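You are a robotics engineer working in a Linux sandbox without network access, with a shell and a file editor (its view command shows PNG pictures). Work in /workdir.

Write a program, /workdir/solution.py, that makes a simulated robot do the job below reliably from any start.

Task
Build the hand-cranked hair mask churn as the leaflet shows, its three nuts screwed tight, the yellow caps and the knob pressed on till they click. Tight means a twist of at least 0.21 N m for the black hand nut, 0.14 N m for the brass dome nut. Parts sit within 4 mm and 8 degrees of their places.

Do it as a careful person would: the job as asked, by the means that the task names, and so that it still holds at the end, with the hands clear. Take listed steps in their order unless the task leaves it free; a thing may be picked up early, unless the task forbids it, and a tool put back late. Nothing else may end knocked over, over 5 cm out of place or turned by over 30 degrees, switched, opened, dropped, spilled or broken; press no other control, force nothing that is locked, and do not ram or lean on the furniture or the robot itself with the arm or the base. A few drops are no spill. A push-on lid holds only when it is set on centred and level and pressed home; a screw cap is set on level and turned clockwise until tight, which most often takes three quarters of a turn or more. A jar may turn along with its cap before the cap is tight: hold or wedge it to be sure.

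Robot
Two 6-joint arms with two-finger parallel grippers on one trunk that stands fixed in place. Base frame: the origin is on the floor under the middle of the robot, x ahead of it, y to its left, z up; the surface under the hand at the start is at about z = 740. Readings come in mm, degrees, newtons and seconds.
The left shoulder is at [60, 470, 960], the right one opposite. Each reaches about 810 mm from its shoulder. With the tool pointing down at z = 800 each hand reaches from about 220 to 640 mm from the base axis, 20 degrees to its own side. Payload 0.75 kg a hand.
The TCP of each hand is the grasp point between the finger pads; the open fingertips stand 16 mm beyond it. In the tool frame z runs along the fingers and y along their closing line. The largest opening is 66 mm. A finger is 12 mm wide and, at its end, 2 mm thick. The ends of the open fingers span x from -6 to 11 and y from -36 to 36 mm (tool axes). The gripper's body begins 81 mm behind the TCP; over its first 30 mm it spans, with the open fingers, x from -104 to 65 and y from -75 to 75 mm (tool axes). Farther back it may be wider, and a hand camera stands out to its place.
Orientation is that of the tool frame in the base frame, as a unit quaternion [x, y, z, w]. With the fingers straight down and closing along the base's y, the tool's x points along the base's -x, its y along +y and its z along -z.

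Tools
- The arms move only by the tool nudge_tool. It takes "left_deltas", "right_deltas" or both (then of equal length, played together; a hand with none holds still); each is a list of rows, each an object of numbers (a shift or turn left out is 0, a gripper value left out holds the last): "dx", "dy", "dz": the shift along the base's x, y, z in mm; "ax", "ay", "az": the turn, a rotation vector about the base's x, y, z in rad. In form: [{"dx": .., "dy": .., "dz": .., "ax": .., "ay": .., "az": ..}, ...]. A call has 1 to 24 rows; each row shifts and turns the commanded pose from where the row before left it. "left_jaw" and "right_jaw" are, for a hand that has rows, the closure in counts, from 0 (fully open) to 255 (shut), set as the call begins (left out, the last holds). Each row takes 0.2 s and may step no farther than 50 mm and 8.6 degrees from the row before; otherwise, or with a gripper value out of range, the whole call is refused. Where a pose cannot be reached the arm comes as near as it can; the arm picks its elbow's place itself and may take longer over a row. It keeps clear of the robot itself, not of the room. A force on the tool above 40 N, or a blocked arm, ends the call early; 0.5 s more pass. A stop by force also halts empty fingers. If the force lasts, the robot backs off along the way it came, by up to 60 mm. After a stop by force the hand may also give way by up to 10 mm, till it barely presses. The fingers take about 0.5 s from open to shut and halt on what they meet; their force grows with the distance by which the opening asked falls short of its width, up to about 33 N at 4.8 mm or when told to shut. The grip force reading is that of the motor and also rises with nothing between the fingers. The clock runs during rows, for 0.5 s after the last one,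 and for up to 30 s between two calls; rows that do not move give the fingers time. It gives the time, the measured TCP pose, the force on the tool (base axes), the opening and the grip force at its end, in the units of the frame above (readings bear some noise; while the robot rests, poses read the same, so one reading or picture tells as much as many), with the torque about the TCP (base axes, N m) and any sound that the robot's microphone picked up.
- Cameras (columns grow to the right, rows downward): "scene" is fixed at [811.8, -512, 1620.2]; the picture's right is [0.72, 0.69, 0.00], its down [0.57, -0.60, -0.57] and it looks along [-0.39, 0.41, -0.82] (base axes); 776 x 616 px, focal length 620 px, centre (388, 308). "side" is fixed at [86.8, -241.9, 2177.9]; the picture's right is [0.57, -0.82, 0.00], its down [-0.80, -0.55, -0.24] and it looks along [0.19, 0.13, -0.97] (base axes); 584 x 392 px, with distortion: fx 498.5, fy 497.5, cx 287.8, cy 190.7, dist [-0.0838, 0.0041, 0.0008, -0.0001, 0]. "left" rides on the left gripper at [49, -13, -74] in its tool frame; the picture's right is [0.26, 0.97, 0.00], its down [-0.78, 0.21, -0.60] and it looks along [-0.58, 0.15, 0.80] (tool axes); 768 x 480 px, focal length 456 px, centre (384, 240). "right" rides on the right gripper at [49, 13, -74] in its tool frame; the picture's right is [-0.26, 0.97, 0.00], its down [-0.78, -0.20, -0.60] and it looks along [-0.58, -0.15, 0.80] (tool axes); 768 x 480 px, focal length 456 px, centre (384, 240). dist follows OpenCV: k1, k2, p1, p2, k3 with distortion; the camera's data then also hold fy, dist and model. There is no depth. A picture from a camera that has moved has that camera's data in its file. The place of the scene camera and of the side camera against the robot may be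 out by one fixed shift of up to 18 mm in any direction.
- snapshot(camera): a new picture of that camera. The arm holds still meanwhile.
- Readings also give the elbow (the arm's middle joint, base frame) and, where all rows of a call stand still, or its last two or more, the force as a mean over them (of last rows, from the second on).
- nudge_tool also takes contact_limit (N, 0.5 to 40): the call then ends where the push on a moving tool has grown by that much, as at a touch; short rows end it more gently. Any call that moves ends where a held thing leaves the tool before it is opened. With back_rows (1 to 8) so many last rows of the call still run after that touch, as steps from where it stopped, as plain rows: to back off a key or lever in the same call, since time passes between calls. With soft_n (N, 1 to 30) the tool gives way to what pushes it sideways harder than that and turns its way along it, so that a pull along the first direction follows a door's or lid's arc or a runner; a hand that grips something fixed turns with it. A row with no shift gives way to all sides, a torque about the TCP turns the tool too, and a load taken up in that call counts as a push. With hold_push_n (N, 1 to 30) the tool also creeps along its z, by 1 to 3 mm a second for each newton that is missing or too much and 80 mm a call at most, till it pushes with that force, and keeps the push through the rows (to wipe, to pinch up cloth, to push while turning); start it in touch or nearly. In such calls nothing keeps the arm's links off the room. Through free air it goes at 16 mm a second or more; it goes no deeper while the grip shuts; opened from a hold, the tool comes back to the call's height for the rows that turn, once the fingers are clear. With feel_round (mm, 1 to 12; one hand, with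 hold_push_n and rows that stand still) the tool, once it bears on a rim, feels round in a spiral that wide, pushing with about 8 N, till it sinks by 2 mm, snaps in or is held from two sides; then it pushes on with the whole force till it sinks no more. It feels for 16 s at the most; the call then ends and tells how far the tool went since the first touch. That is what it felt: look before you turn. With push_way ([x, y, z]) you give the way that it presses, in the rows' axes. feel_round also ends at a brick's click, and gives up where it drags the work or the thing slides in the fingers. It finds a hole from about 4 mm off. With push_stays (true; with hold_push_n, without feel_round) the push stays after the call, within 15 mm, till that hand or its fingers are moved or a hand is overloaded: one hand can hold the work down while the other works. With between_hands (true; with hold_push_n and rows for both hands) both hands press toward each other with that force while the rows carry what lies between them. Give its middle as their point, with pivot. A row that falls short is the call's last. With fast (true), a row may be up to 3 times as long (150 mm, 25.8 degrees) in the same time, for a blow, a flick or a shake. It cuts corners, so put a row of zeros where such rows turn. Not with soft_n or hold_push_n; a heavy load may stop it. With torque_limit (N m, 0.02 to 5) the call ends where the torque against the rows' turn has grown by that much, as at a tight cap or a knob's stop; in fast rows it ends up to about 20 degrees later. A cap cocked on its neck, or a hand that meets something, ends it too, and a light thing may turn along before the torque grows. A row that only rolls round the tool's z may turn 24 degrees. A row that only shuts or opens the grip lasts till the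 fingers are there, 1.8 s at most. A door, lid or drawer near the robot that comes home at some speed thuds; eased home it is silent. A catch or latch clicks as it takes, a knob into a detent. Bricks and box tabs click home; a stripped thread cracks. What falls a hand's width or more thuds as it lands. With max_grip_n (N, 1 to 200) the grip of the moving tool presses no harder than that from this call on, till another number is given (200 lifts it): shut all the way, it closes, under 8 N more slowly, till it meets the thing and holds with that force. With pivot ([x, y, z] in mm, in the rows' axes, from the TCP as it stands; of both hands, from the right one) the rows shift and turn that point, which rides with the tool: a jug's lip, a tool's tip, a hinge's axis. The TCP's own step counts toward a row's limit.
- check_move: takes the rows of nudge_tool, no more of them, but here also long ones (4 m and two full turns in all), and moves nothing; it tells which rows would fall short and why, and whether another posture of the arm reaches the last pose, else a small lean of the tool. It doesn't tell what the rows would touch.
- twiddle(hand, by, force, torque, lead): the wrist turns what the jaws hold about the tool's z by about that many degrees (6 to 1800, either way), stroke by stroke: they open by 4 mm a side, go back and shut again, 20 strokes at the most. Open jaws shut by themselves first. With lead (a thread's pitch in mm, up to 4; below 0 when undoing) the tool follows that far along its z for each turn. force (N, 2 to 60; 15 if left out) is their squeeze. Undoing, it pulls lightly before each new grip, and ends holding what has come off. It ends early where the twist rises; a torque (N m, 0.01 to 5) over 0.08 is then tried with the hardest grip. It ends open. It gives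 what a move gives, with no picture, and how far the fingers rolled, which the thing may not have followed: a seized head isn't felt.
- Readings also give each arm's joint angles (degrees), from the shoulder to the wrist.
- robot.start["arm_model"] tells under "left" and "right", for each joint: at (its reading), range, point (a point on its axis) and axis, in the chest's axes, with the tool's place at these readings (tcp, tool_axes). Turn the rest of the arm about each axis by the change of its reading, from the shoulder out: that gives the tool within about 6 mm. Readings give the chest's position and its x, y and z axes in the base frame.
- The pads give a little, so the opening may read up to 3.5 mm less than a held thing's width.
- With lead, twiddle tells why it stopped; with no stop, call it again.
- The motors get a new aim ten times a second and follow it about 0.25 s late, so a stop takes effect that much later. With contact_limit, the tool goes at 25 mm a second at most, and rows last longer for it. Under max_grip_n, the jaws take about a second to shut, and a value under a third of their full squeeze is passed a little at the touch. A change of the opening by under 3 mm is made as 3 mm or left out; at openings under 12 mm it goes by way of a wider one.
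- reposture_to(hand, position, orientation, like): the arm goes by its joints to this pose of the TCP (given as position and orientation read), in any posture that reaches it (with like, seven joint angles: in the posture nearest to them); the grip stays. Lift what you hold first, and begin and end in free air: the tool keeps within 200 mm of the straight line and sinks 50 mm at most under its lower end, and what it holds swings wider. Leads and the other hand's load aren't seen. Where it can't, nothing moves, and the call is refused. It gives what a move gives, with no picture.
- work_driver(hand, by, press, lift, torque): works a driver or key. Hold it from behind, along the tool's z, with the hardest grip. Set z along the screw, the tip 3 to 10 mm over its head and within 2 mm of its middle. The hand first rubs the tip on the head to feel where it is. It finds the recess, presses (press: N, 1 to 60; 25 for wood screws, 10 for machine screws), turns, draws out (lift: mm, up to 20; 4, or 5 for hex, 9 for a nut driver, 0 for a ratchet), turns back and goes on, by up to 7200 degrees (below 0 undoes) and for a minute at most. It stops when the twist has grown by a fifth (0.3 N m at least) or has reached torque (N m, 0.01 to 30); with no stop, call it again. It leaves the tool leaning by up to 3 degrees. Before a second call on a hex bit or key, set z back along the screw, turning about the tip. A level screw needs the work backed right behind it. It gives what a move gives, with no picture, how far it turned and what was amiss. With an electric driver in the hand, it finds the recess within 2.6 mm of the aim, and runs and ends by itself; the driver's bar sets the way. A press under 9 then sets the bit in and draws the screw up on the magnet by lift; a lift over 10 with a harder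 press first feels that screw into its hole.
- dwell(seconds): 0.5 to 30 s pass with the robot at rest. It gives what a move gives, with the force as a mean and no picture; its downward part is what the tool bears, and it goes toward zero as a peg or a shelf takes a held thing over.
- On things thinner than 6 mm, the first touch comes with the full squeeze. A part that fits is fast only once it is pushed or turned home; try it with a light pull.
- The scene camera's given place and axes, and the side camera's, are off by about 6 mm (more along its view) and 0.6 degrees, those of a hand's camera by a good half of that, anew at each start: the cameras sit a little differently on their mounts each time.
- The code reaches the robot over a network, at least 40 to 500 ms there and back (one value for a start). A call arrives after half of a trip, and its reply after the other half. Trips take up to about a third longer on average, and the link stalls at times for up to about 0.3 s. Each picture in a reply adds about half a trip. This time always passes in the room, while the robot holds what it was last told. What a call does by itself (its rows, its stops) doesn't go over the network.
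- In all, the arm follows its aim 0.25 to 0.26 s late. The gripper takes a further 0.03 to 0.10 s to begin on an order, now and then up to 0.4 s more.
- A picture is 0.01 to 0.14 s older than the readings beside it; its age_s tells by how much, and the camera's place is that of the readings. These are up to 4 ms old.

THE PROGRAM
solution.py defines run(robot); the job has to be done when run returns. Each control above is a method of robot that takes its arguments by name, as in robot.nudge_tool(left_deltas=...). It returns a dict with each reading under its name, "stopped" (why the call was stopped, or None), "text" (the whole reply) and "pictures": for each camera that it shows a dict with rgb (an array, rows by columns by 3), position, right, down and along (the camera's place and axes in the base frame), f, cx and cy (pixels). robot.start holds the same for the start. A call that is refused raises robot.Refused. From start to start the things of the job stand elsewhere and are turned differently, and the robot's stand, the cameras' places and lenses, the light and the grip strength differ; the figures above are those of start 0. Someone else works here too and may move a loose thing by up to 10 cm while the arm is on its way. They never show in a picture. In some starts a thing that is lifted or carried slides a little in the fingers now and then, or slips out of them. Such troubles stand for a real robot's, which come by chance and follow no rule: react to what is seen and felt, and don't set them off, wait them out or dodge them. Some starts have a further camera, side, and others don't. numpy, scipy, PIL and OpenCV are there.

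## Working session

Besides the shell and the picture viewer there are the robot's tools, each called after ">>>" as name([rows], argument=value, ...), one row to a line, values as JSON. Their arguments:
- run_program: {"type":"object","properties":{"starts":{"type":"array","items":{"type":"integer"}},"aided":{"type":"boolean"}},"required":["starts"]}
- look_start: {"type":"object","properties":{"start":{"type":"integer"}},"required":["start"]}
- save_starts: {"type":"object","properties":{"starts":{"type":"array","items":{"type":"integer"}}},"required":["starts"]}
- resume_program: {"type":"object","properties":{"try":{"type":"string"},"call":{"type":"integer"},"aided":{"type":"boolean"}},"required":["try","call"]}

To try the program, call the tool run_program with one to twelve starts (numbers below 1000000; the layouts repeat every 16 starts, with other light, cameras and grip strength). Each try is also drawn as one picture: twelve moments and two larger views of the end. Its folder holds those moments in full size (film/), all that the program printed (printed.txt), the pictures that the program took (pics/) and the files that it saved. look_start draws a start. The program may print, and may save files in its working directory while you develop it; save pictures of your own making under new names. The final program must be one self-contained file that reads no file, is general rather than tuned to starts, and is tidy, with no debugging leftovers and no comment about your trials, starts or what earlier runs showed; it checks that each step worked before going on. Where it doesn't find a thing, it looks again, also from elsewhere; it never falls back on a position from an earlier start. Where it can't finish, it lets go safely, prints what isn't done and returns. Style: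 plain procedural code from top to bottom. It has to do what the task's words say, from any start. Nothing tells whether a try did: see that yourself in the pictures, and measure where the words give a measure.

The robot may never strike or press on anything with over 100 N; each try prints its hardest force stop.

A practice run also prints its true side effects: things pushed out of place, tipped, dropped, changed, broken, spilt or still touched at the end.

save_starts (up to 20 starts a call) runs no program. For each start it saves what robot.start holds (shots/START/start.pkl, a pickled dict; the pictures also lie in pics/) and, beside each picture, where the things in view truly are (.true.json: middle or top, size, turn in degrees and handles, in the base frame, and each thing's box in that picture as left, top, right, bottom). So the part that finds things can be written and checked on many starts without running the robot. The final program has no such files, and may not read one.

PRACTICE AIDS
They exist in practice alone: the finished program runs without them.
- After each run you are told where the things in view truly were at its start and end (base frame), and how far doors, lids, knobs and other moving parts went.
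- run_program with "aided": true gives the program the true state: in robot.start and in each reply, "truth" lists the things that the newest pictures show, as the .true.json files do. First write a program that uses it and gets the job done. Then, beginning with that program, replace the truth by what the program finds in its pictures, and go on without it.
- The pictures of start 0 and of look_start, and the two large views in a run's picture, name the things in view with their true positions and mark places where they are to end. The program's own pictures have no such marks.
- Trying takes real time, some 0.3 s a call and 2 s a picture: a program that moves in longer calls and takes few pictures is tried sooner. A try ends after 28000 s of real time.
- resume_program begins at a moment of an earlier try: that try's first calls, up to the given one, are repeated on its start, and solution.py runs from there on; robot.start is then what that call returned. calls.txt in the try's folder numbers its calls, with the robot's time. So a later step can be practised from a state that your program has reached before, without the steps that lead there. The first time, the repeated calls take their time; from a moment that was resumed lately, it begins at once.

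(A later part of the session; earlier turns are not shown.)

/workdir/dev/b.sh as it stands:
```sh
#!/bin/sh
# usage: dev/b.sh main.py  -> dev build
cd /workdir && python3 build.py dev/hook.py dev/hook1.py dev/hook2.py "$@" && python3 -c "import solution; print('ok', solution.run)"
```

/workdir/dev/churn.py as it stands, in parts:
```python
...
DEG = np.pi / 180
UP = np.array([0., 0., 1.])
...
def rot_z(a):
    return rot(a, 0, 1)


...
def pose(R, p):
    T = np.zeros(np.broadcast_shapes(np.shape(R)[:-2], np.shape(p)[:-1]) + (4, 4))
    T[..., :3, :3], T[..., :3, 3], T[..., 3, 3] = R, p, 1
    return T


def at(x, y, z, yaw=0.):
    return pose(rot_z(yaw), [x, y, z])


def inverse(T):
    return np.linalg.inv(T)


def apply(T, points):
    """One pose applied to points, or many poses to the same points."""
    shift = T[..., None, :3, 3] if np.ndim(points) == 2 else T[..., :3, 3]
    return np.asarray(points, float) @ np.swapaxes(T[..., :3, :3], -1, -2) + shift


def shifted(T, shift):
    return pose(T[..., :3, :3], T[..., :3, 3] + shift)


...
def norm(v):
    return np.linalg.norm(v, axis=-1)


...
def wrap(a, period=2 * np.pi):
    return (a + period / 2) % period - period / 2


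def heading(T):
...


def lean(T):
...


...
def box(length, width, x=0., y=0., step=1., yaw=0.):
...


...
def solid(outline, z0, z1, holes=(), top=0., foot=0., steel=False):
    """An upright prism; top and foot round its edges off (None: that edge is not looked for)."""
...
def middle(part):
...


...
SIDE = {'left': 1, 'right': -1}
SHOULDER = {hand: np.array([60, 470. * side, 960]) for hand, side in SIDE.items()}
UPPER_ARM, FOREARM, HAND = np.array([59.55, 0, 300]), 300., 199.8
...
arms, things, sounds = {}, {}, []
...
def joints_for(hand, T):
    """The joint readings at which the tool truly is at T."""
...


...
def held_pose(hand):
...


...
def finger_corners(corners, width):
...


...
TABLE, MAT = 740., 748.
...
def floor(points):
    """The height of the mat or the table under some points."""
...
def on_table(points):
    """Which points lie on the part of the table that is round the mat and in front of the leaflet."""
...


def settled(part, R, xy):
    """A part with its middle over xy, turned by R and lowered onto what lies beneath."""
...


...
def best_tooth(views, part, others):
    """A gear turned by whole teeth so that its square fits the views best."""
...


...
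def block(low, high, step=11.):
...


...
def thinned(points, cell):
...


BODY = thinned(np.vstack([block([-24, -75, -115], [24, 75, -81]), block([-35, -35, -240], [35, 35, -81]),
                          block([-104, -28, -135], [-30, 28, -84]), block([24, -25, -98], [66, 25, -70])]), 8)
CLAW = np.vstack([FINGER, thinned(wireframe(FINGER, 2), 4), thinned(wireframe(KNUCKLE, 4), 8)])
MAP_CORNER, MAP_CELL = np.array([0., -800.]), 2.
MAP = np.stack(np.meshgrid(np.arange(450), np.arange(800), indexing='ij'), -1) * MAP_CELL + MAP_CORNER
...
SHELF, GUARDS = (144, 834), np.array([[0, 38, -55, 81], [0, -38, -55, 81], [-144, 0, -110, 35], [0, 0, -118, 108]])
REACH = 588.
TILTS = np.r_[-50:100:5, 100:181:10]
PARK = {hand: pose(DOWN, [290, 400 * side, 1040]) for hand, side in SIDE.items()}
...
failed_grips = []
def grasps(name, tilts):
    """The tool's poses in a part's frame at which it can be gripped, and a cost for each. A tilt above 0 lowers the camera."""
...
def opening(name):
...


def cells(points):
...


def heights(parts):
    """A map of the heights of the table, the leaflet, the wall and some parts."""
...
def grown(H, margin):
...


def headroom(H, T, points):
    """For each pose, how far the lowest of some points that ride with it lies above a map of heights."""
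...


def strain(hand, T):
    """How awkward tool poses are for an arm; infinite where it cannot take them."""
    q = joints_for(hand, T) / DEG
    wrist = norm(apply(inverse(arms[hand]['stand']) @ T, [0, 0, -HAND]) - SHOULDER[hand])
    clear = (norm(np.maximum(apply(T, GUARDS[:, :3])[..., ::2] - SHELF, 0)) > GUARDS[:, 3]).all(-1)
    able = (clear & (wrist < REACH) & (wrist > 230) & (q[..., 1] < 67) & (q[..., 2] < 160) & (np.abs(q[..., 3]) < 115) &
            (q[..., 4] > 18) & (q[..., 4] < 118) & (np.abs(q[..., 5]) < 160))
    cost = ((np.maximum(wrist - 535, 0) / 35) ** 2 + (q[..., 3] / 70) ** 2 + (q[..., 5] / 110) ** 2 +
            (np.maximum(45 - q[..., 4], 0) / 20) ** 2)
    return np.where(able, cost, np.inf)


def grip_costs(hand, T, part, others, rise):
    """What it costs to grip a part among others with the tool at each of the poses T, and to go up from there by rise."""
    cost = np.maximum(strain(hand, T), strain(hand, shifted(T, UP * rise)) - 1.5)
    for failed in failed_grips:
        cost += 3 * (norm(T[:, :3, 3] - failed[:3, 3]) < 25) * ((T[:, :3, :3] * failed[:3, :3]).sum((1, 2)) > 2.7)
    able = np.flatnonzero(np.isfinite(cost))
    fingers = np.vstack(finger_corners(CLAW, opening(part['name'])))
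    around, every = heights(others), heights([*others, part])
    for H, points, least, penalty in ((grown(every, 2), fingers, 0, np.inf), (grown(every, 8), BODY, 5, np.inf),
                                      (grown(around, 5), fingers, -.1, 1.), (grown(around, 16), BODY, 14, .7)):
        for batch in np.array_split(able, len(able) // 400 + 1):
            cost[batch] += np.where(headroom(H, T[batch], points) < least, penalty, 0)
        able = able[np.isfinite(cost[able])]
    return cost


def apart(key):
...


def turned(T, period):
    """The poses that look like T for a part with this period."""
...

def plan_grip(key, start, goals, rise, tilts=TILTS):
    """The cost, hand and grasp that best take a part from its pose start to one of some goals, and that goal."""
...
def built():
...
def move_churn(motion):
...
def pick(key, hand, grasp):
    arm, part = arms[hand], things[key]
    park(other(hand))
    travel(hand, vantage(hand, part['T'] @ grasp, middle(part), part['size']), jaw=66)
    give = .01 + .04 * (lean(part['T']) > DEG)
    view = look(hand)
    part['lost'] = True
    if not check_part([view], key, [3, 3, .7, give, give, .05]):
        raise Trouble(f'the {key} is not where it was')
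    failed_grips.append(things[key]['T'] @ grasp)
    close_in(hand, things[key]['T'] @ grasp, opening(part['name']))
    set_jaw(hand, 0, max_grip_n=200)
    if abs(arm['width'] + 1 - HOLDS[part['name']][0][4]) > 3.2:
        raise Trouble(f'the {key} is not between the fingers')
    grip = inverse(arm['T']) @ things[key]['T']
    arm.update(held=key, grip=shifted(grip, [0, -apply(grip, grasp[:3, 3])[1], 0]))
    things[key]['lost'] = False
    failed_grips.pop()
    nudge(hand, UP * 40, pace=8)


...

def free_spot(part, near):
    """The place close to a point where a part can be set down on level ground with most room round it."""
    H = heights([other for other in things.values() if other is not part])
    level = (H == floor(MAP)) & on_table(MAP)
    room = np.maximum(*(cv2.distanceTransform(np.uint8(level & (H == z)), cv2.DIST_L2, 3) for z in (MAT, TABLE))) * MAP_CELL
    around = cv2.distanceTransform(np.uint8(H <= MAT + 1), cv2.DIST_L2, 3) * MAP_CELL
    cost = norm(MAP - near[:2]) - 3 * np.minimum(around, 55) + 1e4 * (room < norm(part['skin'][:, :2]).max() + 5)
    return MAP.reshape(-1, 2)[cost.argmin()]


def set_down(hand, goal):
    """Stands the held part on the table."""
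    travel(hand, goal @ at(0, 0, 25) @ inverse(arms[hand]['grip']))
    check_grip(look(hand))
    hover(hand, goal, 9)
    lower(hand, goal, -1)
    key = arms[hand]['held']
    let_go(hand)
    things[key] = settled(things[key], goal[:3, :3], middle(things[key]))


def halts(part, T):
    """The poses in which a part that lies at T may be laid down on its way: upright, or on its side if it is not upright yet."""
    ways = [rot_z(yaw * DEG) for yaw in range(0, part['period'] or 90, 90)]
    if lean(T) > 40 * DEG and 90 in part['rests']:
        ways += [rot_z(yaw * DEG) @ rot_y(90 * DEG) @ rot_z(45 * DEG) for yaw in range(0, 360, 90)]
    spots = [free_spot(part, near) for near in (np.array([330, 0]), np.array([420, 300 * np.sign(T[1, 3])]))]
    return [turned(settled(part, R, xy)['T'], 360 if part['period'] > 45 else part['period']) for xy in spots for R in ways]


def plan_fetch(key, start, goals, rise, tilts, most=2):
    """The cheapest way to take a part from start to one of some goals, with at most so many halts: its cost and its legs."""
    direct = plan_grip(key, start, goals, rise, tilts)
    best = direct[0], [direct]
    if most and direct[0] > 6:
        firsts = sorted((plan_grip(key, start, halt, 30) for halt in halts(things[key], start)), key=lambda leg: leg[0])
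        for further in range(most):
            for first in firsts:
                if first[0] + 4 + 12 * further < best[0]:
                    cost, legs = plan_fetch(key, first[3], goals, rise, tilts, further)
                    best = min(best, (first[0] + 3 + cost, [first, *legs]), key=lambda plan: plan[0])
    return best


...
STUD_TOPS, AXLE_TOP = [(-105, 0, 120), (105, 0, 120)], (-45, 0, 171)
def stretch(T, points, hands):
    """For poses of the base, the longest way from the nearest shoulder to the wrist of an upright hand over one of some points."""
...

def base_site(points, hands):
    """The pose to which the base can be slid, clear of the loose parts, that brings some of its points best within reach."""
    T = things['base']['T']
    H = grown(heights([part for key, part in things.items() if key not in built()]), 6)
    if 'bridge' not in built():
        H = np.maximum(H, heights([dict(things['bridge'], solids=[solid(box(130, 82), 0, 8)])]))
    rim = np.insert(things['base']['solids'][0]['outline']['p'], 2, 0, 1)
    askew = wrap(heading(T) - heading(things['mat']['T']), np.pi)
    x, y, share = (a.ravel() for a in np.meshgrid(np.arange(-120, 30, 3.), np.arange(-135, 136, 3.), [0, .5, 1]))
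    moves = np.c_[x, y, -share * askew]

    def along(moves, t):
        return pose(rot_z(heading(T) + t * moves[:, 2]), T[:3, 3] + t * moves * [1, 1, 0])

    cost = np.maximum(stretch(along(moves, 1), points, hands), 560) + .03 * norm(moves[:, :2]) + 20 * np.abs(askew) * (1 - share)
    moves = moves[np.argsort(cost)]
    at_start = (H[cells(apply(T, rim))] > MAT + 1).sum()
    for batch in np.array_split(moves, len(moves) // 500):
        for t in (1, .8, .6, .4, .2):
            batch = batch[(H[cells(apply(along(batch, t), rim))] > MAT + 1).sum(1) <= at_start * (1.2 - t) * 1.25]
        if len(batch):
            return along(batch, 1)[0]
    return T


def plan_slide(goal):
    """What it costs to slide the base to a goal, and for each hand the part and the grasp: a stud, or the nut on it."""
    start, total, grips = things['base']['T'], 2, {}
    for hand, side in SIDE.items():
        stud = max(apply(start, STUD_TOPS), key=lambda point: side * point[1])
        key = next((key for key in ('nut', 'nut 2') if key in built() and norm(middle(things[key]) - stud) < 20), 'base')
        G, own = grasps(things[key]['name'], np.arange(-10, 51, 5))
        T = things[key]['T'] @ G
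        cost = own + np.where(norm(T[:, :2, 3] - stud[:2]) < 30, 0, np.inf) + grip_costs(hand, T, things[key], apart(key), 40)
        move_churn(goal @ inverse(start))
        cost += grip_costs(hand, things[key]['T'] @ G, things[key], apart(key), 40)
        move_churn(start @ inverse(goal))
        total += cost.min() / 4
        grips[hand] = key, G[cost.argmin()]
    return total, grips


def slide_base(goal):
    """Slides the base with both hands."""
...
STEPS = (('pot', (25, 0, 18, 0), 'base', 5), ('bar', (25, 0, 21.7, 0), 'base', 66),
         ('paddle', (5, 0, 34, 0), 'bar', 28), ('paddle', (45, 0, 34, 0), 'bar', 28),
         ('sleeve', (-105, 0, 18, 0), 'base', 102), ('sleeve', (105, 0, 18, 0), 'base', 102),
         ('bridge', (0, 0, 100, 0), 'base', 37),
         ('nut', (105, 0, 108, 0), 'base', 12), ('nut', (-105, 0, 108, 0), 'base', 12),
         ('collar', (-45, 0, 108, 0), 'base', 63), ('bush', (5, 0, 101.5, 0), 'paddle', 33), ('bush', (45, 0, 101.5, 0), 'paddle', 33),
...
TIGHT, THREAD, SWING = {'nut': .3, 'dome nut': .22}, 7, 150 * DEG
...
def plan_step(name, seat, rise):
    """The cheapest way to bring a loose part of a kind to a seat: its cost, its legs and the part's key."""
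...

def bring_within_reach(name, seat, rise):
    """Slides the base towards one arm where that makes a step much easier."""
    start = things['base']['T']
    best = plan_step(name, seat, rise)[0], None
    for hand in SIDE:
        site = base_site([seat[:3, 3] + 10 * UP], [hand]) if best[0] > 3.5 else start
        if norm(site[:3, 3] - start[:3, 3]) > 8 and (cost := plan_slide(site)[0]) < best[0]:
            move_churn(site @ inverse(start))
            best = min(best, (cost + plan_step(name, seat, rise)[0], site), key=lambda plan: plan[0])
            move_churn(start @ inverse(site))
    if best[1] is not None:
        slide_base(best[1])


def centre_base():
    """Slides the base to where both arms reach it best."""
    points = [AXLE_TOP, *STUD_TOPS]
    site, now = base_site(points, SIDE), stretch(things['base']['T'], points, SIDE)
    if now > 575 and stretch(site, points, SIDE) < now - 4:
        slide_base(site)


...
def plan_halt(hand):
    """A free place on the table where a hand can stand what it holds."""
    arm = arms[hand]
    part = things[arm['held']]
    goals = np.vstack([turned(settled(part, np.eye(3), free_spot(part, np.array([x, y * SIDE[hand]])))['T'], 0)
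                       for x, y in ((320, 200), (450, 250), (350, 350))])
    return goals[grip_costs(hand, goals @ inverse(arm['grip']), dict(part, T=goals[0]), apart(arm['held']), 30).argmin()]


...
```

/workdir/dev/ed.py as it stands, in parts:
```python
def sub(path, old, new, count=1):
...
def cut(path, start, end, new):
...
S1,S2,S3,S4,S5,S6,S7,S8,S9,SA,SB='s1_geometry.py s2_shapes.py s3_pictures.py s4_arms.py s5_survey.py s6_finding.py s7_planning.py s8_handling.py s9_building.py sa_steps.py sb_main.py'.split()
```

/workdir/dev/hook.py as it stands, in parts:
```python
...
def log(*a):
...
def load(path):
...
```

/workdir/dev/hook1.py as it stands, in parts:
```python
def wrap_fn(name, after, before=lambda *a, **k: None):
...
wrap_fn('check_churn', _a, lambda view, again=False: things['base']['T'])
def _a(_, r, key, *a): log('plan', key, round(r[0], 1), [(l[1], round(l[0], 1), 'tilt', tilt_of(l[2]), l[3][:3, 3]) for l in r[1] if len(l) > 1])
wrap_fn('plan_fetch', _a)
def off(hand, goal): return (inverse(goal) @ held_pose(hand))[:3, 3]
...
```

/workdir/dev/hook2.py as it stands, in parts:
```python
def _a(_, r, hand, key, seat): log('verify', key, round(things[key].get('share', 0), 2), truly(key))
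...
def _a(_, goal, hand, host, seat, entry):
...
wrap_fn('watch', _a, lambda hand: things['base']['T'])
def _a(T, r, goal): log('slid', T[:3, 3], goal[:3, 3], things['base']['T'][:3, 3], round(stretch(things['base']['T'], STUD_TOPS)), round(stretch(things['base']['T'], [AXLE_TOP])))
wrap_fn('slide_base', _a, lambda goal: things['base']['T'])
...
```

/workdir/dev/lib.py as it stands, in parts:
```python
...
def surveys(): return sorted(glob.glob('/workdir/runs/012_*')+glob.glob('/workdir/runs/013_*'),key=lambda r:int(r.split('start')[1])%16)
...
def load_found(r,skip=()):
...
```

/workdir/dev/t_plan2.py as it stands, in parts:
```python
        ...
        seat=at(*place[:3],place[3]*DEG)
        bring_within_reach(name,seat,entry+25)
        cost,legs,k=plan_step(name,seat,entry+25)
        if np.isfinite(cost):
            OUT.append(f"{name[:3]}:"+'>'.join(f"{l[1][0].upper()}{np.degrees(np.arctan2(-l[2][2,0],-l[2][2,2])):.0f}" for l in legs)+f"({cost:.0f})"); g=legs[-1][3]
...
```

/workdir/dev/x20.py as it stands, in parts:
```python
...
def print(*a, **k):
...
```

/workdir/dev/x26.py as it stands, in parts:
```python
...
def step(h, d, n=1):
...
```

```bash
cd /workdir/dev; export OMP_NUM_THREADS=1; kill -- -$(cat /tmp/bash_jobs.1000/a38aea5d9fc6/pid); cat /tmp/p1.txt | tail -3; cat > t_tmp.py <<'E'
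from lib import *
s=pickle.load(open('/workdir/shots/0/start.pkl','rb')); print(s['arm_model']['right'])
r=surveys()[4]; load_found(r); things['base']['seat']=np.eye(4)
for k,p in things.items():
    if p['name'] in('cap','knob','nut'): print(k,middle(p),p['T'][:3,2])
for k in ('cap','cap 2','knob'):
    p=things[k]; G,own=grasps(p['name'],TILTS); T=p['T']@G; h='right'
    q=joints_for(h,T)/DEG; w=norm(apply(T,[0,0,-HAND])-SHOULDER[h]); clear=(norm(np.maximum(apply(T, GUARDS[:, :3])[..., ::2] - SHELF, 0)) > GUARDS[:, 3]).all(-1)
    ev=heights(list(things.values())); f=headroom(grown(ev,2),T,np.vstack(finger_corners(CLAW,opening(p['name'])))); b=headroom(grown(ev,8),T,BODY)
    ok=(f>0)&(b>5); print(k,ok.sum(),(f>0).sum(),(ok&clear).sum(),np.isfinite(strain(h,T))[ok].sum(), np.isfinite(strain(h,shifted(T,50*UP)))[ok].sum())
    for i in np.flatnonzero(ok)[:60]: print('  ',round(np.degrees(np.arctan2(-G[i,2,0],-G[i,2,2]))),q[i].round(),round(w[i]),clear[i],round(f[i],1))
E
python3 t_tmp.py | cut -c1-1500 | head -90
```

```text
3 142 [514,39,-90 2.8] pot:L25(1) [514,60,-90 2.2] bar:L30(6) pad:L20(1) pad:L30(3) sle:L10(0) sle:L10>R25(5) bri:R25>L25(8) [508,-21,-90 2.5] nut:R-0(3) [508,57,-90 2.3] nut:L-0(1) col:L35(3) bus:L25(3) bus:L30(3) gea:R40(3) gea:R35(4) cap:R40(3) cap:R35(3) big:R20>L15(4) [508,-21,-90 2.2] cra:R40(3) dome nut:---- kno:R80(11)
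4 64 [462,-39,90 2.2] pot:L20(1) [462,-9,90 2.2] bar:L20(1) pad:L20(2) pad:L15(1) sle:L5>R10(3) sle:L5(0) bri:R20(2) nut:R-0>L-0(5) nut:R-0(1) col:R15(1) bus:L25(2) bus:L-45(4) [459,-75,90 2.1] gea:R10(1) gea:R-20(5) cap:R10(0) cap:---- big:R5(2) cra:R20(2) dom:R-0(1) knob:----
5 93 [461,-24,90 2.0] pot:L20(1) bar:L20(2) pad:L30(2) pad:L20(1) sle:L5>R10(3) sle:L10(1) [461,99,90 2.4] bri:L10(1) nut:R5>L-0(4) [461,-18,90 2.3] nut:R-25>R-0(5) col:R10(0) bus:L25(3) bus:L-35(3) gea:R15(2) gea:R10>L20(5) cap:R25(1) cap:R30(3) big:R10>R15(4) [458,99,90 2.1] cra:R-0>R35(8) [458,225,90 3.1] dom:R5>L-0(4) kno:R55(6)
{'at': [28.92, 5.75, 0.0, 90.0, -0.03, 85.03, 28.83], 'range': [[-175.0, 175.0], [-104.0, 70.0], [0.0, 0.0], [2.0, 178.0], [-175.0, 175.0], [-105.0, 126.0], [-175.0, 175.0]], 'point': [[60.0, -470.0, -48.1], [60.0, -470.0, 0.0], [60.0, -470.0, 0.0], [138.2, -426.8, 292.5], [312.4, -330.6, 272.5], [399.5, -282.5, 262.4], [398.2, -283.2, 157.7]], 'axis': [[0.0, 0.0, 1.0], [-0.4836, 0.8753, 0.0], [0.0, 0.0, 0.0], [-0.4836, 0.8753, 0.0], [0.8709, 0.4811, -0.1003], [-0.4836, 0.8753, -0.0005], [-0.0117, -0.0071, -0.9999]], 'slides': [False, False, False, False, False, False, False], 'tcp': [397.2, -283.9, 62.7], 'tool_axes': [[-0.9999, -0.0007, 0.0109], [-0.0008, 1.0, -0.0071], [-0.0109, -0.0071, -0.9999]]}
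knob [ 290.4  -345.09  754.64] [-0.93 -0.17 -0.33]
cap [ 520.9  -357.39  755.  ] [-0.  0.  1.]
nut [ 306.41 -204.73  756.96] [-0.03 -0.    1.  ]
cap 2 [ 281.99 -400.39  748.79] [-0.99  0.1  -0.  ]
nut 2 [ 306.04 -296.18  757.02] [-0.01  0.04  1.  ]
cap 866 1176 866 702 713
   -45 [ 10.  84.  11.  10. 129.  15.] 624 True 2.8
   -40 [ 10.  83.  11.   9. 125.  15.] 610 True 2.8
   -35 [ 11.  71.  34.   8. 110.  13.] 595 True 2.8
   -30 [ 11.  64.  46.   7. 100.  12.] 580 True 2.8
   -25 [11. 58. 55.  6. 91. 12.] 564 True 2.7
   -20 [12. 54. 63.  5. 83. 12.] 547 True 2.7
   -15 [12. 50. 70.  4. 75. 13.] 530 True 2.7
   -10 [12. 46. 76.  3. 67. 13.] 512 True 2.6
   -5 [13. 43. 82.  2. 60. 14.] 495 True 2.6
   0 [13. 40. 88.  1. 52. 15.] 477 True 1.7
   5 [14. 38. 93. -1. 45. 17.] 459 True 1.7
   10 [14. 35. 98. -3. 37. 19.] 441 True 1.7
   15 [ 15.  33. 103.  -7.  30.  23.] 424 True 1.6
   20 [ 16.  32. 107. -13.  22.  30.] 407 True 1.6
   25 [ 16.  31. 111. -26.  15.  43.] 391 True 1.6
   30 [ 17.  30. 115. -56.  10.  73.] 376 True 1.6
   35 [  18.   30.  118. -103.   11.  121.] 362 True 1.6
   40 [  19.   31.  121. -131.   16.  149.] 349 True 1.6
   45 [  19.   32.  124. -143.   24.  162.] 338 True 1.6
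   -30 [ 14.  65.  44.   0. 101.   1.] 582 True 2.8
   -25 [14. 59. 54.  1. 92.  1.] 566 True 2.7
   -20 [14. 54. 62.  1. 84.  1.] 549 True 2.7
   -15 [14. 50. 69.  1. 76.  1.] 531 True 2.6
   -10 [13. 46. 76.  1. 68.  0.] 513 True 2.6
   -5 [13. 43. 82.  1. 60.  0.] 495 True 2.5
   0 [13. 40. 88.  1. 52.  0.] 477 True 1.7
   5 [13. 37. 93.  1. 44.  0.] 459 True 1.7
   10 [13. 35. 98.  2. 37. -0.] 440 True 1.6
   15 [ 13.  33. 103.   2.  29.  -1.] 422 True 1.6
   20 [ 13.  32. 108.   3.  21.  -1.] 405 True 1.6
   25 [ 13.  31. 112.   5.  12.  -3.] 388 True 1.6
   30 [ 13.  30. 116.  14.   4. -13.] 372 True 1.6
   35 [  13.   30.  119.  167.    5. -166.] 357 True 1.6
   40 [  13.   31.  123.  175.   13. -174.] 344 True 1.6
   45 [  13.   32.  125.  177.   22. -176.] 332 True 1.6
   -30 [ 16.  63.  47.  -6.  99. -11.] 579 True 2.7
   -25 [ 16.  58.  55.  -5.  91. -11.] 563 True 2.7
   -20 [ 16.  54.  63.  -4.  83. -11.] 546 True 2.7
   -15 [ 15.  50.  70.  -3.  75. -11.] 529 True 2.6
   -10 [ 15.  46.  76.  -2.  67. -12.] 512 True 2.6
   -5 [ 14.  43.  82.  -1.  60. -13.] 495 True 2.5
   0 [ 13.  40.  88.   1.  52. -15.] 477 True 1.7
   5 [ 13.  38.  93.   3.  45. -17.] 459 True 1.7
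   10 [ 12.  35.  98.   6.  37. -20.] 442 True 1.6
   15 [ 11.  34. 103.  11.  30. -24.] 425 True 1.6
   20 [ 11.  32. 107.  18.  23. -32.] 408 True 1.6
   25 [ 10.  31. 111.  32.  17. -46.] 392 True 1.6
   30 [  9.  31. 115.  60.  12. -75.] 377 True 1.6
   35 [   8.   31.  118.   99.   13. -114.] 363 True 1.6
   40 [   7.   31.  121.  125.   18. -141.] 351 True 1.6
   45 [   6.   32.  123.  138.   25. -155.] 340 True 1.6
   -35 [ 20.  66.  43. -13. 103. -23.] 584 True 2.8
   -30 [ 19.  61.  52. -12.  95. -22.] 569 True 2.7
   -25 [ 18.  56.  59. -10.  87. -22.] 555 True 2.7
   -20 [ 18.  52.  66.  -8.  80. -23.] 539 True 2.7
   -15 [ 17.  49.  72.  -6.  73. -23.] 524 True 2.6
   -10 [ 16.  45.  78.  -4.  66. -25.] 508 True 2.6
   -5 [ 15.  43.  83.  -2.  59. -27.] 492 True 2.5
   0 [ 14.  40.  88.   1.  52. -30.] 477 True 1.7
   5 [ 12.  38.  93.   5.  46. -33.] 461 True 1.7
cap 2 8 24 8 0 0
   100 [  14.   16.  140.    7.   33. -164.] 263 True 2.7
   110 [  12.   21.  133.   10.   45. -168.] 296 True 2.0
   120 [  10.   27.  126.   11.   57. -170.] 328 True 1.6
   130 [   9.   33.  119.   11.   67. -171.] 360 True 1.3
   100 [  14.   16.  141.    8.   33. -164.] 261 True 2.7
   110 [  12.   21.  134.   10.   45. -168.] 294 True 2.0
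   120 [  10.   27.  126.   11.   56. -170.] 327 True 1.6
   130 [   9.   33.  119.   11.   67. -171.] 358 True 1.3
knob 7 12 7 0 0
   110 [ 19.  14. 143.  29.  25. 161.] 251 True 3.3
   120 [ 19.  18. 135.  21.  38. 168.] 287 True 3.0
   130 [ 19.  24. 128.  17.  50. 171.] 322 True 2.2
   140 [ 19.  30. 120.  15.  62. 173.] 356 True 0.9
   150 [ 19.  36. 112.  13.  73. 174.] 388 True 0.3
   120 [  28.   19.  133.    2.   39. -160.] 296 True 5.5
   130 [  26.   24.  126.    5.   51. -164.] 330 True 3.0
```

```bash
cd /workdir/dev; export OMP_NUM_THREADS=1; cat > /tmp/e.py <<'E'
import sys; sys.path.insert(0,'/workdir/dev')
from ed import *
sub('/workdir/dev/hook1.py',"""def _a(_, r, key, *a): log('plan', key, round(r[0], 1), [""","""def _a(_, r, *a): log('plan', r[2], things['base']['T'][:2, 3], round(r[0], 1), [""")
sub('/workdir/dev/hook1.py',"wrap_fn('plan_fetch', _a)","wrap_fn('plan_step', _a)")
sub('/workdir/dev/hook2.py',"round(stretch(things['base']['T'], STUD_TOPS)), round(stretch(things['base']['T'], [AXLE_TOP]))","round(stretch(things['base']['T'], STUD_TOPS, SIDE)), round(stretch(things['base']['T'], [AXLE_TOP], SIDE))")
sub(S7,"TILTS = np.r_[-50:100:5, 100:181:10]","TILTS = np.r_[-170:-50:10, -50:90:5, 90:181:10]")
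sub(S7,"def strain(hand, T):","def strain(hand, T, reach=REACH):")
sub(S7,"(wrist < REACH)","(wrist < reach)")
sub(S7,"(q[..., 4] > 18) & (q[..., 4] < 118) & (np.abs(q[..., 5]) < 160))","(q[..., 4] > 14) & (q[..., 4] < 118) & (np.abs(q[..., 5]) < 162) & (T[..., 2, 2] < -.05))")
cut(S7,"def grip_costs(","    for failed in",'''def grip_costs(hand, T, part, others, rise):
    """What it costs to grip a part among others with the tool at each of the poses T, and to go up from there by rise."""
    _, first, same = np.unique(np.round(T.reshape(-1, 16) @ np.sqrt(np.arange(16)), 5), return_index=True, return_inverse=True)
    T = T[first]
    cost = np.maximum(strain(hand, T), strain(hand, shifted(T, UP * rise), REACH + 8) - 1.5)
''')
sub(S7,"""        able = able[np.isfinite(cost[able])]
    return cost
""","""        able = able[np.isfinite(cost[able])]
    return cost[same]
""")
cut(S9,"def base_site(","def plan_slide(",'''def base_site(points, hands):
    """The pose to which the base can be slid, clear of the loose parts, that brings some of its points best within reach."""
    T = things['base']['T']
    H = grown(heights([part for key, part in things.items() if key not in built()]), 6)
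    if 'bridge' not in built():
        H = np.maximum(H, heights([dict(things['bridge'], solids=[solid(box(130, 82), 0, 8)])]))
    blocked = (H > MAT + 1) | (floor(MAP) < MAT)
    sole = thinned(block([-125, -65, 0], [125, 65, 0], 9), 1)
    askew = wrap(heading(T) - heading(things['mat']['T']), np.pi)
    turns = np.r_[0, np.arange(-30, 31, 10) * DEG - askew]
    moves = np.stack(np.meshgrid(np.arange(-120, 41, 4.), np.arange(-220, 221, 4.), turns), -1).reshape(-1, 3)

    def along(moves, t):
        return pose(rot_z(heading(T) + t * moves[:, 2]), T[:3, 3] + t * moves * [1, 1, 0])

    ends = along(moves, 1)
    far = np.max([np.minimum(*(stretch(ends, [top], [hand]) for top in STUD_TOPS)) for hand in SIDE], 0)
    cost = np.maximum(stretch(ends, points, hands), 562) + .2 * np.maximum(far - 650, 0)
    moves = moves[np.argsort(cost + .03 * norm(moves[:, :2]) + 25 * np.abs(askew + moves[:, 2]) + 8 * np.abs(moves[:, 2]))]
    at_start = blocked[cells(apply(T, sole))].sum()
    for batch in np.array_split(moves, len(moves) // 500):
        for t in np.linspace(1, 0, 12, endpoint=False):
            batch = batch[blocked[cells(apply(along(batch, t), sole))].sum(1) <= at_start * (1.2 - t) * 1.25]
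        if len(batch):
            return along(batch, 1)[0]
    return T


''')
sub(S9,"start, total, grips = things['base']['T'], 2, {}","start, total, grips = things['base']['T'], 0, {}")
cut(SA,"def bring_within_reach(","def centre_base(",'''def bring_within_reach(name, seat, rise):
    """Slides the base towards one arm where that makes a step much easier; gives the plan for the step."""
    start, plan, gain = things['base']['T'], plan_step(name, seat, rise), 1.5 if name in TIGHT else 4.5
    best = plan[0] - gain, None
    for hand in SIDE if plan[1][-1][0] > gain + 1 else ():
        site = base_site([seat[:3, 3] + 10 * UP], [hand])
        if norm(apply(site, STUD_TOPS) - apply(start, STUD_TOPS)).max() > 8 and (cost := plan_slide(site)[0]) < best[0]:
            move_churn(site @ inverse(start))
            best = min(best, (cost + plan_step(name, seat, rise)[0], site), key=lambda way: way[0])
            move_churn(start @ inverse(site))
    if best[1] is None:
        return plan
    slide_base(best[1])
    return plan_step(name, seat, rise)


''')
sub(SA,"""    bring_within_reach(name, seat, rise)
    cost, legs, key = plan_step(name, seat, rise)
""","""    cost, legs, key = bring_within_reach(name, seat, rise)
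""")
sub('/workdir/dev/t_plan2.py',"""        bring_within_reach(name,seat,entry+25)
        cost,legs,k=plan_step(name,seat,entry+25)
""","""        cost,legs,k=bring_within_reach(name,seat,entry+25)
""")
E
python3 /tmp/e.py; cd ..; dev/b.sh dev/x20.py; cd dev; (python3 t_plan2.py 0 1 2 3 4 6 7 8 > /tmp/p1.txt &  python3 t_plan2.py 9 10 11 12 13 14 15 > /tmp/p2.txt; wait); cat /tmp/p1.txt /tmp/p2.txt
```

```text
ok <function run at 0x7f01f919ea20>
0 79 [466,-51,90 0.3] pot:L25(1) [466,-39,90 0.2] bar:L20(3) pad:L30(2) pad:L-40(8) sle:L10>R10(3) sle:L10(1) bri:R15(2) nut:---- nut:R-15>R-0(5) col:R-25(3) bus:R25(2) bus:L-35(4) gea:R15(1) gea:R20(4) cap:R20(2) cap:R30(3) big:R15(0) cra:R10(1) [462,-79,90 0.1] dom:R-30>R-0(6) kno:R-80(6)
1 43 [458,-26,90 0.1] pot:L15(1) bar:L20(3) pad:L25(2) pad:L20(1) sle:L5>R10(3) sle:L10(1) [458,70,90 0.3] bri:L15(1) nut:R5>L-0(4) [438,50,60 0.3] nut:R-0(1) col:R20(1) bus:L10(1) bus:L10(1) gea:R30(3) gea:R20>L15(8) cap:R35(3) [454,54,90 0.1] cap:R65(6) big:R30(2) cra:R30(2) [454,-66,90 0.1] dom:R-0(2) kno:R50(4)
2 40 [456,-22,90 0.0] pot:L15(0) bar:L20(2) pad:L25(2) pad:L20(2) sle:L5>R10(3) sle:L5(1) [456,78,90 0.3] bri:L10(1) nut:R10>L-0(4) [436,54,60 0.3] nut:R-25>R-0(6) col:R-25(4) bus:L10(0) bus:L5(1) gea:R30(4) gea:R20>L20(6) cap:R35(3) cap:R40(6) big:R25(2) cra:R30(4) [476,134,70 0.2] dom:R5>L-0(6) kno:R55(3)
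3 89 [512,40,-90 0.8] pot:L25(1) [512,60,-90 0.2] bar:L20(2) pad:L20(1) pad:L30(3) sle:L10(0) sle:L10>R25(5) bri:R25>L25(9) [524,-32,-100 0.6] nut:R-0(2) [512,60,-90 0.4] nut:L-0(1) col:L35(3) bus:L25(3) bus:L30(3) gea:R40(4) gea:R35(4) cap:R40(3) cap:R35(3) big:R20>L15(4) [540,-152,-70 0.8] cra:R20(2) [480,-204,-110 1.3] dom:R15>R-0(7) kno:R-80(7)
4 58 [463,-39,90 0.2] pot:L20(1) bar:L20(3) pad:L30(2) pad:L20(2) sle:L5>R10(3) sle:L10(1) bri:R20(3) [459,-7,90 0.3] nut:R-0>L-0(5) nut:R-0(1) col:R15(1) bus:L25(2) bus:L-45(4) gea:R15(4) gea:R-15>L15(6) cap:R25(2) cap:R-110>R50(11) big:R15(3) cra:R15(1) [459,-75,90 0.1] dom:R-0(1) kno:R-120>R-80(13)
5 30 [462,-24,90 0.0] pot:L20(1) bar:L20(2) pad:L30(2) pad:L20(1) sle:L5>R10(3) sle:L10(1) bri:L35(6) nut:R5>L-0(6) nut:R-25>R-0(5) col:R10(0) bus:L30(3) bus:L-30(4) gea:R15(2) gea:R10>L20(5) cap:R20(1) cap:R30(3) big:R15(5) cra:R40>R10(13) [458,-72,90 0.1] dom:R-0(1) kno:R50(4)
6 48 [461,-29,90 0.0] pot:L20(1) bar:L20(2) pad:L30(2) pad:L50(6) sle:L5>R10(3) sle:L10(1) bri:L35(6) [457,-9,90 0.3] nut:R10>L-0(5) nut:R-0(1) col:R20(2) bus:L25(2) bus:L15(1) gea:R15(3) gea:R-30(6) cap:R25(1) cap:R30(2) big:R15(0) cra:R15(2) [457,-69,90 0.1] dom:R45>R-0(8) kno:R-80(6)
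7 94 [508,-40,90 0.7] pot:L30(2) [508,20,90 0.1] bar:L20(2) pad:L25(2) pad:L20(1) sle:L10>R15(3) sle:L10(0) bri:R35(6) nut:R-0>L-0(6) [488,-4,60 0.4] nut:R-30>R-0(5) col:R25(2) bus:L30(2) bus:L25(3) gea:R25(2) gea:R-35(8) cap:R30(2) cap:R40(4) big:R30(3) cra:R25(3) dome nut:---- kno:R-80(7)
8 67 [463,-49,90 0.3] pot:L25(1) [467,-37,100 0.1] bar:L20(3) pad:R30(2) pad:L20(2) sle:L5>R10(3) sle:L10(1) bri:R15(3) nut:---- nut:R-0(1) col:R10(1) bus:R25(1) bus:L20(2) gea:R15(1) gea:R-30(5) cap:R20(2) cap:R25(3) big:R10(5) cra:R15(1) [467,-85,90 0.1] dom:R-0(1) kno:R80(7)
9 11 [424,-39,90 0.0] pot:L15(0) bar:L20(3) pad:L25(2) pad:L15(1) sle:L-0>R-0(4) sle:L5(1) bri:R30(4) nut:R-10>L-0(6) nut:R-0(1) col:R40(3) bus:L25(2) bus:L15(1) gea:R10(0) gea:R15(2) cap:R15(2) cap:R20(3) big:R10(2) cra:R10(1) dom:R-0(2) kno:R55(4)
10 34 [463,-39,90 0.0] pot:L20(1) bar:L20(3) pad:L30(2) pad:L20(2) sle:L5>R10(3) sle:L10(1) bri:L30(5) [459,-7,90 0.3] nut:R5>L-0(6) nut:R-30>R-0(5) col:L35(3) bus:L25(2) bus:L15(2) gea:R15(2) gea:R15>L15(5) cap:R25(2) cap:R35(3) big:R25(3) cra:R15(2) [459,-75,90 0.1] dom:R-0(2) kno:R-70(5)
11 33 [482,-42,90 0.1] pot:L25(1) [466,54,100 0.2] bar:L15(2) pad:L15(0) pad:L5(0) sle:L35(3) sle:L-0(0) bri:L15(1) nut:R-0>L-0(4) [454,14,90 0.2] nut:R-25>R-0(6) col:R15(1) bus:L20(1) bus:L10(1) gea:R20(4) gea:R15>L15(5) cap:R25(2) cap:R35(3) big:R20(1) cra:R20(2) [454,-70,90 0.1] dom:R-0(2) kno:R55(5)
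13 62 [459,38,-88 0.5] pot:L15(0) bar:L20(1) pad:L20(0) pad:L20(2) sle:L5(0) sle:L-0>R10(4) [495,134,-100 0.6] bri:L-0(3) [487,-22,-90 0.7] nut:R-0(2) [467,2,-90 0.2] nut:R-15>L-0(7) col:R35(3) bus:L25(3) bus:R-40(5) gea:R25(2) gea:R20(2) cap:R25(1) cap:R20(1) big:R10>L20(5) cra:R35(4) [459,70,-90 0.1] dom:R10>L-0(6) kno:R55(6)
14 35 [463,-40,90 0.0] pot:L20(1) bar:L20(4) pad:L30(2) pad:L20(1) sle:L5>R10(3) sle:L10(1) bri:R30(3) nut:R-0>L-0(7) nut:R-0(1) col:R10(1) bus:R30(2) bus:L25(2) gea:R15(2) gea:R20(5) cap:R20(2) cap:R30(3) big:R15(3) cra:R10(1) [463,-80,90 0.1] dom:R-0(3) kno:R-80(5)
15 35 [458,-26,90 0.0] pot:L15(1) bar:L-15(6) pad:L25(1) pad:L20(2) sle:L5>R10(3) sle:L5(1) bri:L25(5) nut:R10>L-0(6) nut:R-0(2) col:R15(1) bus:L25(2) bus:L-100>L45(11) gea:R15(1) gea:R20(5) cap:R20(1) cap:R30(3) big:R15(0) cra:R20(2) [450,-62,90 0.0] dom:R-0(1) kno:R35(2)
```

```bash
cd /workdir/dev; export OMP_NUM_THREADS=1; cat > t_tmp.py <<'E'
from lib import *
r=surveys()[0]; load_found(r); things['base']['seat']=np.eye(4)
move_churn(at(466,-39,748,np.pi/2)@inverse(things['base']['T']))
for name,place,host,entry in STEPS[:7]:
    k=[k for k,p in things.items() if p['name']==name and k not in built()][0]; seat=at(*place[:3],place[3]*DEG); things[k].update(T=things['base']['T']@seat,seat=seat)
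seat=at(105,0,108); site=base_site([seat[:3,3]+10*UP],['left']); print(site[:3,3],heading(site)/DEG,stretch(site,[seat[:3,3]+10*UP],['left']),plan_slide(site)[0]); print(things['mat']['T'][:3,3])
move_churn(site@inverse(things['base']['T']))
print(plan_step('nut',seat,37)[0])
G,own=grasps('nut',np.zeros(1)); T=things['base']['T']@seat@G; print(strain('left',T).min(),strain('left',shifted(T,UP*37),596).min(), norm(apply(inverse(arms['left']['stand']) @ T, [0, 0, -HAND]) - SHOULDER['left'])[0])
for k in ('nut','nut 2'):
    p=things[k]; print(middle(p),p['T'][:3,2])
    for h in halts(p,p['T']):
        f=plan_grip(k,p['T'],h,30); print(h[0][:3,3],f[:2], plan_grip(k,h[0],turned(things['base']['T']@seat,45),37,np.zeros(1))[:2])
E
python3 t_tmp.py | cut -c1-1500 | head -90
```

```text
[470. -23. 748.] 100.00718819721814 566.6418655581393 0.2969053411026819
[463.23 -90.8  748.09]
inf
0.6932418273030897 1.1640799398548354 564.0552687652971
[ 348.97 -304.47  756.43] [-0. -0.  1.]
[324. -58. 748.] (np.float64(0.6097207499672884), 'right') (inf,)
[ 368. -278.  748.] (np.float64(0.5894496149660743), 'right') (inf,)
[ 293.16 -169.68  751.5 ] [-0.47  0.01  0.88]
[324. -58. 748.] (np.float64(1.683601067141457), 'right') (inf,)
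[ 396. -248.  748.] (np.float64(1.3784249907536277), 'right') (inf,)
```

```bash
cd /workdir/dev; export OMP_NUM_THREADS=1; cat > /tmp/e.py <<'E'
import sys; sys.path.insert(0,'/workdir/dev')
from ed import *
sub(S9,"    turns = np.r_[0, np.arange(-30, 31, 10) * DEG - askew]\n","    turns = [0, -askew / 2, -askew, -askew - 10 * DEG, -askew + 10 * DEG]\n")
sub(S9,"25 * np.abs(askew + moves[:, 2]) + 8 * np.abs(moves[:, 2])","40 * np.abs(askew + moves[:, 2])")
cut(S8,"def free_spot(","def set_down(",'''def free_spot(part, R, hands):
    """The pose, turned by R, in which a part can be set down on level ground, handy for some hands and with room round it."""
    H = heights([other for other in things.values() if other is not part])
    level = (H == floor(MAP)) & on_table(MAP)
    room = np.maximum(*(cv2.distanceTransform(np.uint8(level & (H == z)), cv2.DIST_L2, 3) for z in (MAT, TABLE))) * MAP_CELL
    around = cv2.distanceTransform(np.uint8(H <= MAT + 1), cv2.DIST_L2, 3) * MAP_CELL
    remote = np.max([norm(MAP - SHOULDER[hand][:2]) for hand in hands], 0)
    cost = (np.maximum(np.abs(remote - 420), 40) + np.maximum(310 - MAP[..., 0], 0) - 1.5 * np.minimum(around, 45) +
            .05 * norm(MAP - middle(part)[:2]) + 1e4 * (room < norm((part['skin'] - part['middle']) @ R[:2].T).max() + 5))
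    return settled(part, R, MAP.reshape(-1, 2)[cost.argmin()])['T']


''')
cut(S8,"    spots = [free_spot","def plan_fetch(",'''    return [turned(free_spot(part, R, hands), 360 if part['period'] > 45 else part['period'])
            for hands in (SIDE, ['left' if T[1, 3] > 0 else 'right']) for R in ways]


''')
sub(SA,"""    goals = np.vstack([turned(settled(part, np.eye(3), free_spot(part, np.array([x, y * SIDE[hand]])))['T'], 0)
                       for x, y in ((320, 200), (450, 250), (350, 350))])
""","""    spot = free_spot(part, np.eye(3), [hand])
    goals = turned(spot, 0) if lean(held_pose(hand)) < 40 * DEG else np.vstack(halts(part, held_pose(hand)))
""")
E
python3 /tmp/e.py; cd ..; dev/b.sh dev/x20.py; cd dev; (python3 t_plan2.py 0 1 2 3 4 6 7 8 > /tmp/p1.txt &  python3 t_plan2.py 9 10 11 12 13 14 15 > /tmp/p2.txt; wait); cat /tmp/p1.txt /tmp/p2.txt
```

```text
ok <function run at 0x7f7758afea20>
0 80 [466,-51,90 0.3] pot:L25(1) [466,-39,90 0.2] bar:L20(3) pad:L30(2) pad:L-40(8) sle:L10>R10(3) sle:L10(1) bri:R15(2) [470,-23,100 0.3] nut:R-5>L-0(5) nut:R-15>R-0(6) col:R-30(3) bus:R25(2) bus:L-30(3) gea:R15(2) gea:R-35(5) cap:R20(2) cap:R30(3) big:R15(0) cra:R15(1) [466,-83,90 0.1] dom:R-30>R-0(6) kno:R-80(6)
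1 35 [458,-26,90 0.1] pot:L15(1) bar:L20(3) pad:L25(2) pad:L20(1) sle:L5>R10(3) sle:L10(1) [458,70,90 0.3] bri:L15(1) nut:R-0>L-0(4) [454,14,90 0.2] nut:R-0(1) col:R15(1) bus:L20(2) bus:L10(1) gea:R-35(4) gea:R15>L15(5) cap:R30(2) cap:R65(6) big:R20(1) cra:R20(2) [454,-66,90 0.1] dom:R-0(2) kno:R50(4)
2 35 [456,-22,90 0.0] pot:L15(0) bar:L20(2) pad:L25(2) pad:L20(2) sle:L5>R10(3) sle:L5(1) [456,78,90 0.3] bri:L10(1) nut:R10>L-0(4) [452,14,90 0.2] nut:R-25>R-0(6) col:R-35(3) bus:L20(1) bus:L10(1) gea:R30(3) gea:R10>L15(5) cap:R25(2) cap:R35(3) big:R15(4) cra:R20(2) [452,-66,90 0.0] dom:R-0(1) kno:R55(4)
3 95 [512,40,-90 0.8] pot:L25(1) [512,60,-90 0.2] bar:L20(2) pad:L20(1) pad:L30(3) sle:L10(0) sle:L5>R25(4) bri:R-25>L-30(12) [524,-32,-100 0.6] nut:R-0(2) [512,60,-90 0.4] nut:L-0(1) col:L35(3) bus:L25(3) bus:L30(3) gea:R40(4) gea:R35(4) cap:R40(3) cap:R35(3) big:R20>L15(4) cra:R10>L15(4) dome nut:---- kno:R-90>L-70(13)
4 46 [463,-39,90 0.2] pot:L20(1) bar:L20(3) pad:L30(2) pad:L20(2) sle:L5>R10(3) sle:L10(1) bri:R20(3) nut:R-0>L-0(7) nut:R-0(1) col:R10(0) bus:L30(2) bus:L-45(4) gea:R15(2) gea:R-30(6) cap:R20(1) cap:R-110>R50(12) big:R15(3) cra:R10(1) [459,-75,90 0.1] dom:R-0(1) kno:R-110>R55(13)
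5 29 [462,-24,90 0.0] pot:L20(1) bar:L20(2) pad:L30(2) pad:L20(1) sle:L5>R10(3) sle:L10(1) bri:L35(6) nut:R5>L-0(6) nut:R-25>R-0(5) col:R10(0) bus:L30(3) bus:L-30(4) gea:R15(2) gea:R10>L20(5) cap:R20(1) cap:R30(3) big:R15(5) cra:R40>R15(13) [458,-72,90 0.1] dom:R-0(1) kno:R50(4)
6 33 [461,-29,90 0.0] pot:L20(1) bar:L20(2) pad:L30(2) pad:L50(6) sle:L5>R10(3) sle:L10(1) bri:L35(6) nut:R-0>L-0(6) nut:R-0(1) col:R30(3) bus:L30(2) bus:L20(2) gea:R15(2) gea:R20(5) cap:R20(1) cap:R30(2) big:R15(1) cra:R10(2) [457,-69,90 0.1] dom:R45>R-0(8) kno:R-80(6)
7 91 [508,-40,90 0.7] pot:L30(2) [508,20,90 0.1] bar:L20(2) pad:L25(2) pad:L20(1) sle:L10>R15(3) sle:L10(0) bri:R35(6) nut:R-0>L-0(6) [504,-44,90 0.3] nut:R-30>R-0(6) col:R25(2) bus:R30(3) bus:L30(3) gea:R15(3) gea:R-35(6) cap:R25(2) cap:R35(3) big:R15>R20(5) cra:R20(1) [500,-132,90 0.4] dom:R-0(1) kno:R-80(6)
8 74 [463,-49,90 0.3] pot:L25(1) bar:L-25(9) pad:R30(2) pad:L25(2) sle:L5>R10(3) sle:L15(1) bri:R15(2) [467,-21,100 0.3] nut:R-5>L-0(5) nut:R-0(2) col:R15(1) bus:R25(1) bus:L20(2) gea:R15(2) gea:R-30(5) cap:R25(2) cap:R30(3) big:R10>R15(5) cra:R15(2) [463,-77,90 0.1] dom:R-0(1) kno:R80(7)
9 12 [424,-39,90 0.0] pot:L15(0) bar:L20(3) pad:L25(2) pad:L15(1) sle:L-0>R-0(4) sle:L5(1) bri:R30(4) nut:R-15>L-0(7) nut:R-0(1) col:R40(3) bus:L25(2) bus:L15(1) gea:R10(0) gea:R15(2) cap:R15(2) cap:R20(3) big:R10(2) cra:R10(1) dom:R-0(2) kno:R55(4)
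10 31 [463,-39,90 0.0] pot:L20(1) bar:L20(3) pad:L30(2) pad:L20(2) sle:L5>R10(3) sle:L10(1) bri:L30(5) nut:R-0>L-0(7) nut:R-30>R-0(5) col:R-25(3) bus:L30(3) bus:L25(2) gea:R15(1) gea:R20(4) cap:R20(1) cap:R30(3) big:R15(3) cra:R15(1) [459,-75,90 0.1] dom:R-0(2) kno:R-70(5)
11 35 [482,-42,90 0.1] pot:L25(1) [466,54,100 0.2] bar:L15(2) pad:L15(0) pad:L5(0) sle:L35(3) sle:L-0(0) bri:L15(1) nut:R-0>L-0(4) [454,14,90 0.2] nut:R-25>R-0(6) col:R15(1) bus:L20(1) bus:L10(1) gea:R20(4) gea:R15>L15(5) cap:R25(2) cap:R35(3) big:R20(1) cra:R20(2) [454,-70,90 0.1] dom:R-0(2) kno:R55(5)
13 52 [459,38,-88 0.5] pot:L15(0) bar:L20(1) pad:L20(0) pad:L20(2) sle:L5(0) sle:L-0>R10(4) bri:R-40>L10(18) [459,10,-90 0.3] nut:R-0(2) nut:R-15>L-0(6) col:R35(3) bus:L25(3) bus:R-40(5) gea:R25(2) gea:R20(2) cap:R25(1) cap:R20(1) big:R10>L20(5) cra:R35(4) [459,70,-90 0.1] dom:R-0>L-0(5) kno:R55(6)
14 33 [463,-40,90 0.0] pot:L20(1) bar:L20(4) pad:L30(2) pad:L20(1) sle:L5>R10(3) sle:L10(1) bri:R30(3) nut:R-0>L-0(7) nut:R-0(1) col:R10(1) bus:R30(2) bus:L25(2) gea:R15(2) gea:R20(5) cap:R20(2) cap:R30(3) big:R15(3) cra:R10(1) [463,-80,90 0.1] dom:R-0(3) kno:R-80(5)
15 33 [458,-26,90 0.0] pot:L15(1) bar:L-15(6) pad:L25(1) pad:L20(2) sle:L5>R10(3) sle:L5(1) bri:L25(5) nut:R5>L-0(5) nut:R-0(2) col:R15(1) bus:L25(2) bus:L-100>L50(12) gea:R15(1) gea:R20(5) cap:R20(1) cap:R30(3) big:R15(0) cra:R20(2) [450,-62,90 0.0] dom:R-0(1) kno:R35(2)
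```

```bash
cd /workdir/dev; export OMP_NUM_THREADS=1; cat > /tmp/e.py <<'E'
import sys; sys.path.insert(0,'/workdir/dev')
from ed import *
sub(S9,"np.arange(-220, 221, 4.)","np.arange(-300, 301, 4.)")
sub(SA,"if plan[1][-1][0] > gain + 1 else ()","if max(leg[0] for leg in plan[1]) > gain + 1 else ()")
sub(S8,"""    failed_grips.append(things[key]['T'] @ grasp)
""","""    if key == 'big gear':
        things[key] = best_tooth([view], things[key], apart(key))
    failed_grips.append(things[key]['T'] @ grasp)
""") if 0 else None
E
python3 /tmp/e.py; cd ..; dev/b.sh dev/x20.py; cd dev; (python3 t_plan2.py 3 > /tmp/p1.txt &  python3 t_plan2.py 13  > /tmp/p2.txt; wait); cat /tmp/p1.txt /tmp/p2.txt
```

```text
ok <function run at 0x7f1fe765aa20>
3 95 [512,40,-90 0.8] pot:L25(1) [512,60,-90 0.2] bar:L20(2) pad:L20(1) pad:L30(3) sle:L10(0) sle:L5>R25(4) bri:R-25>L-30(12) [524,-32,-100 0.6] nut:R-0(2) [512,60,-90 0.4] nut:L-0(1) col:L35(3) bus:L25(3) bus:L30(3) gea:R40(4) gea:R35(4) cap:R40(3) cap:R35(3) big:R20>L15(4) cra:R10>L15(4) [508,-228,-90 2.0] dom:R-0(1) kno:R80(8)
13 68 [459,38,-88 0.5] pot:L15(0) bar:L20(1) pad:L20(0) pad:L20(2) sle:L5(0) sle:L-0>R10(4) [495,134,-100 0.6] bri:L-0(3) [487,-22,-90 0.7] nut:R-0(2) [467,2,-90 0.2] nut:R-15>L-0(7) col:R35(3) bus:L25(3) bus:R-40(5) gea:R25(2) gea:R20(2) cap:R25(1) cap:R20(1) big:R10>L20(5) cra:R35(4) [459,70,-90 0.1] dom:R-0>L-0(5) kno:R55(6)
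```

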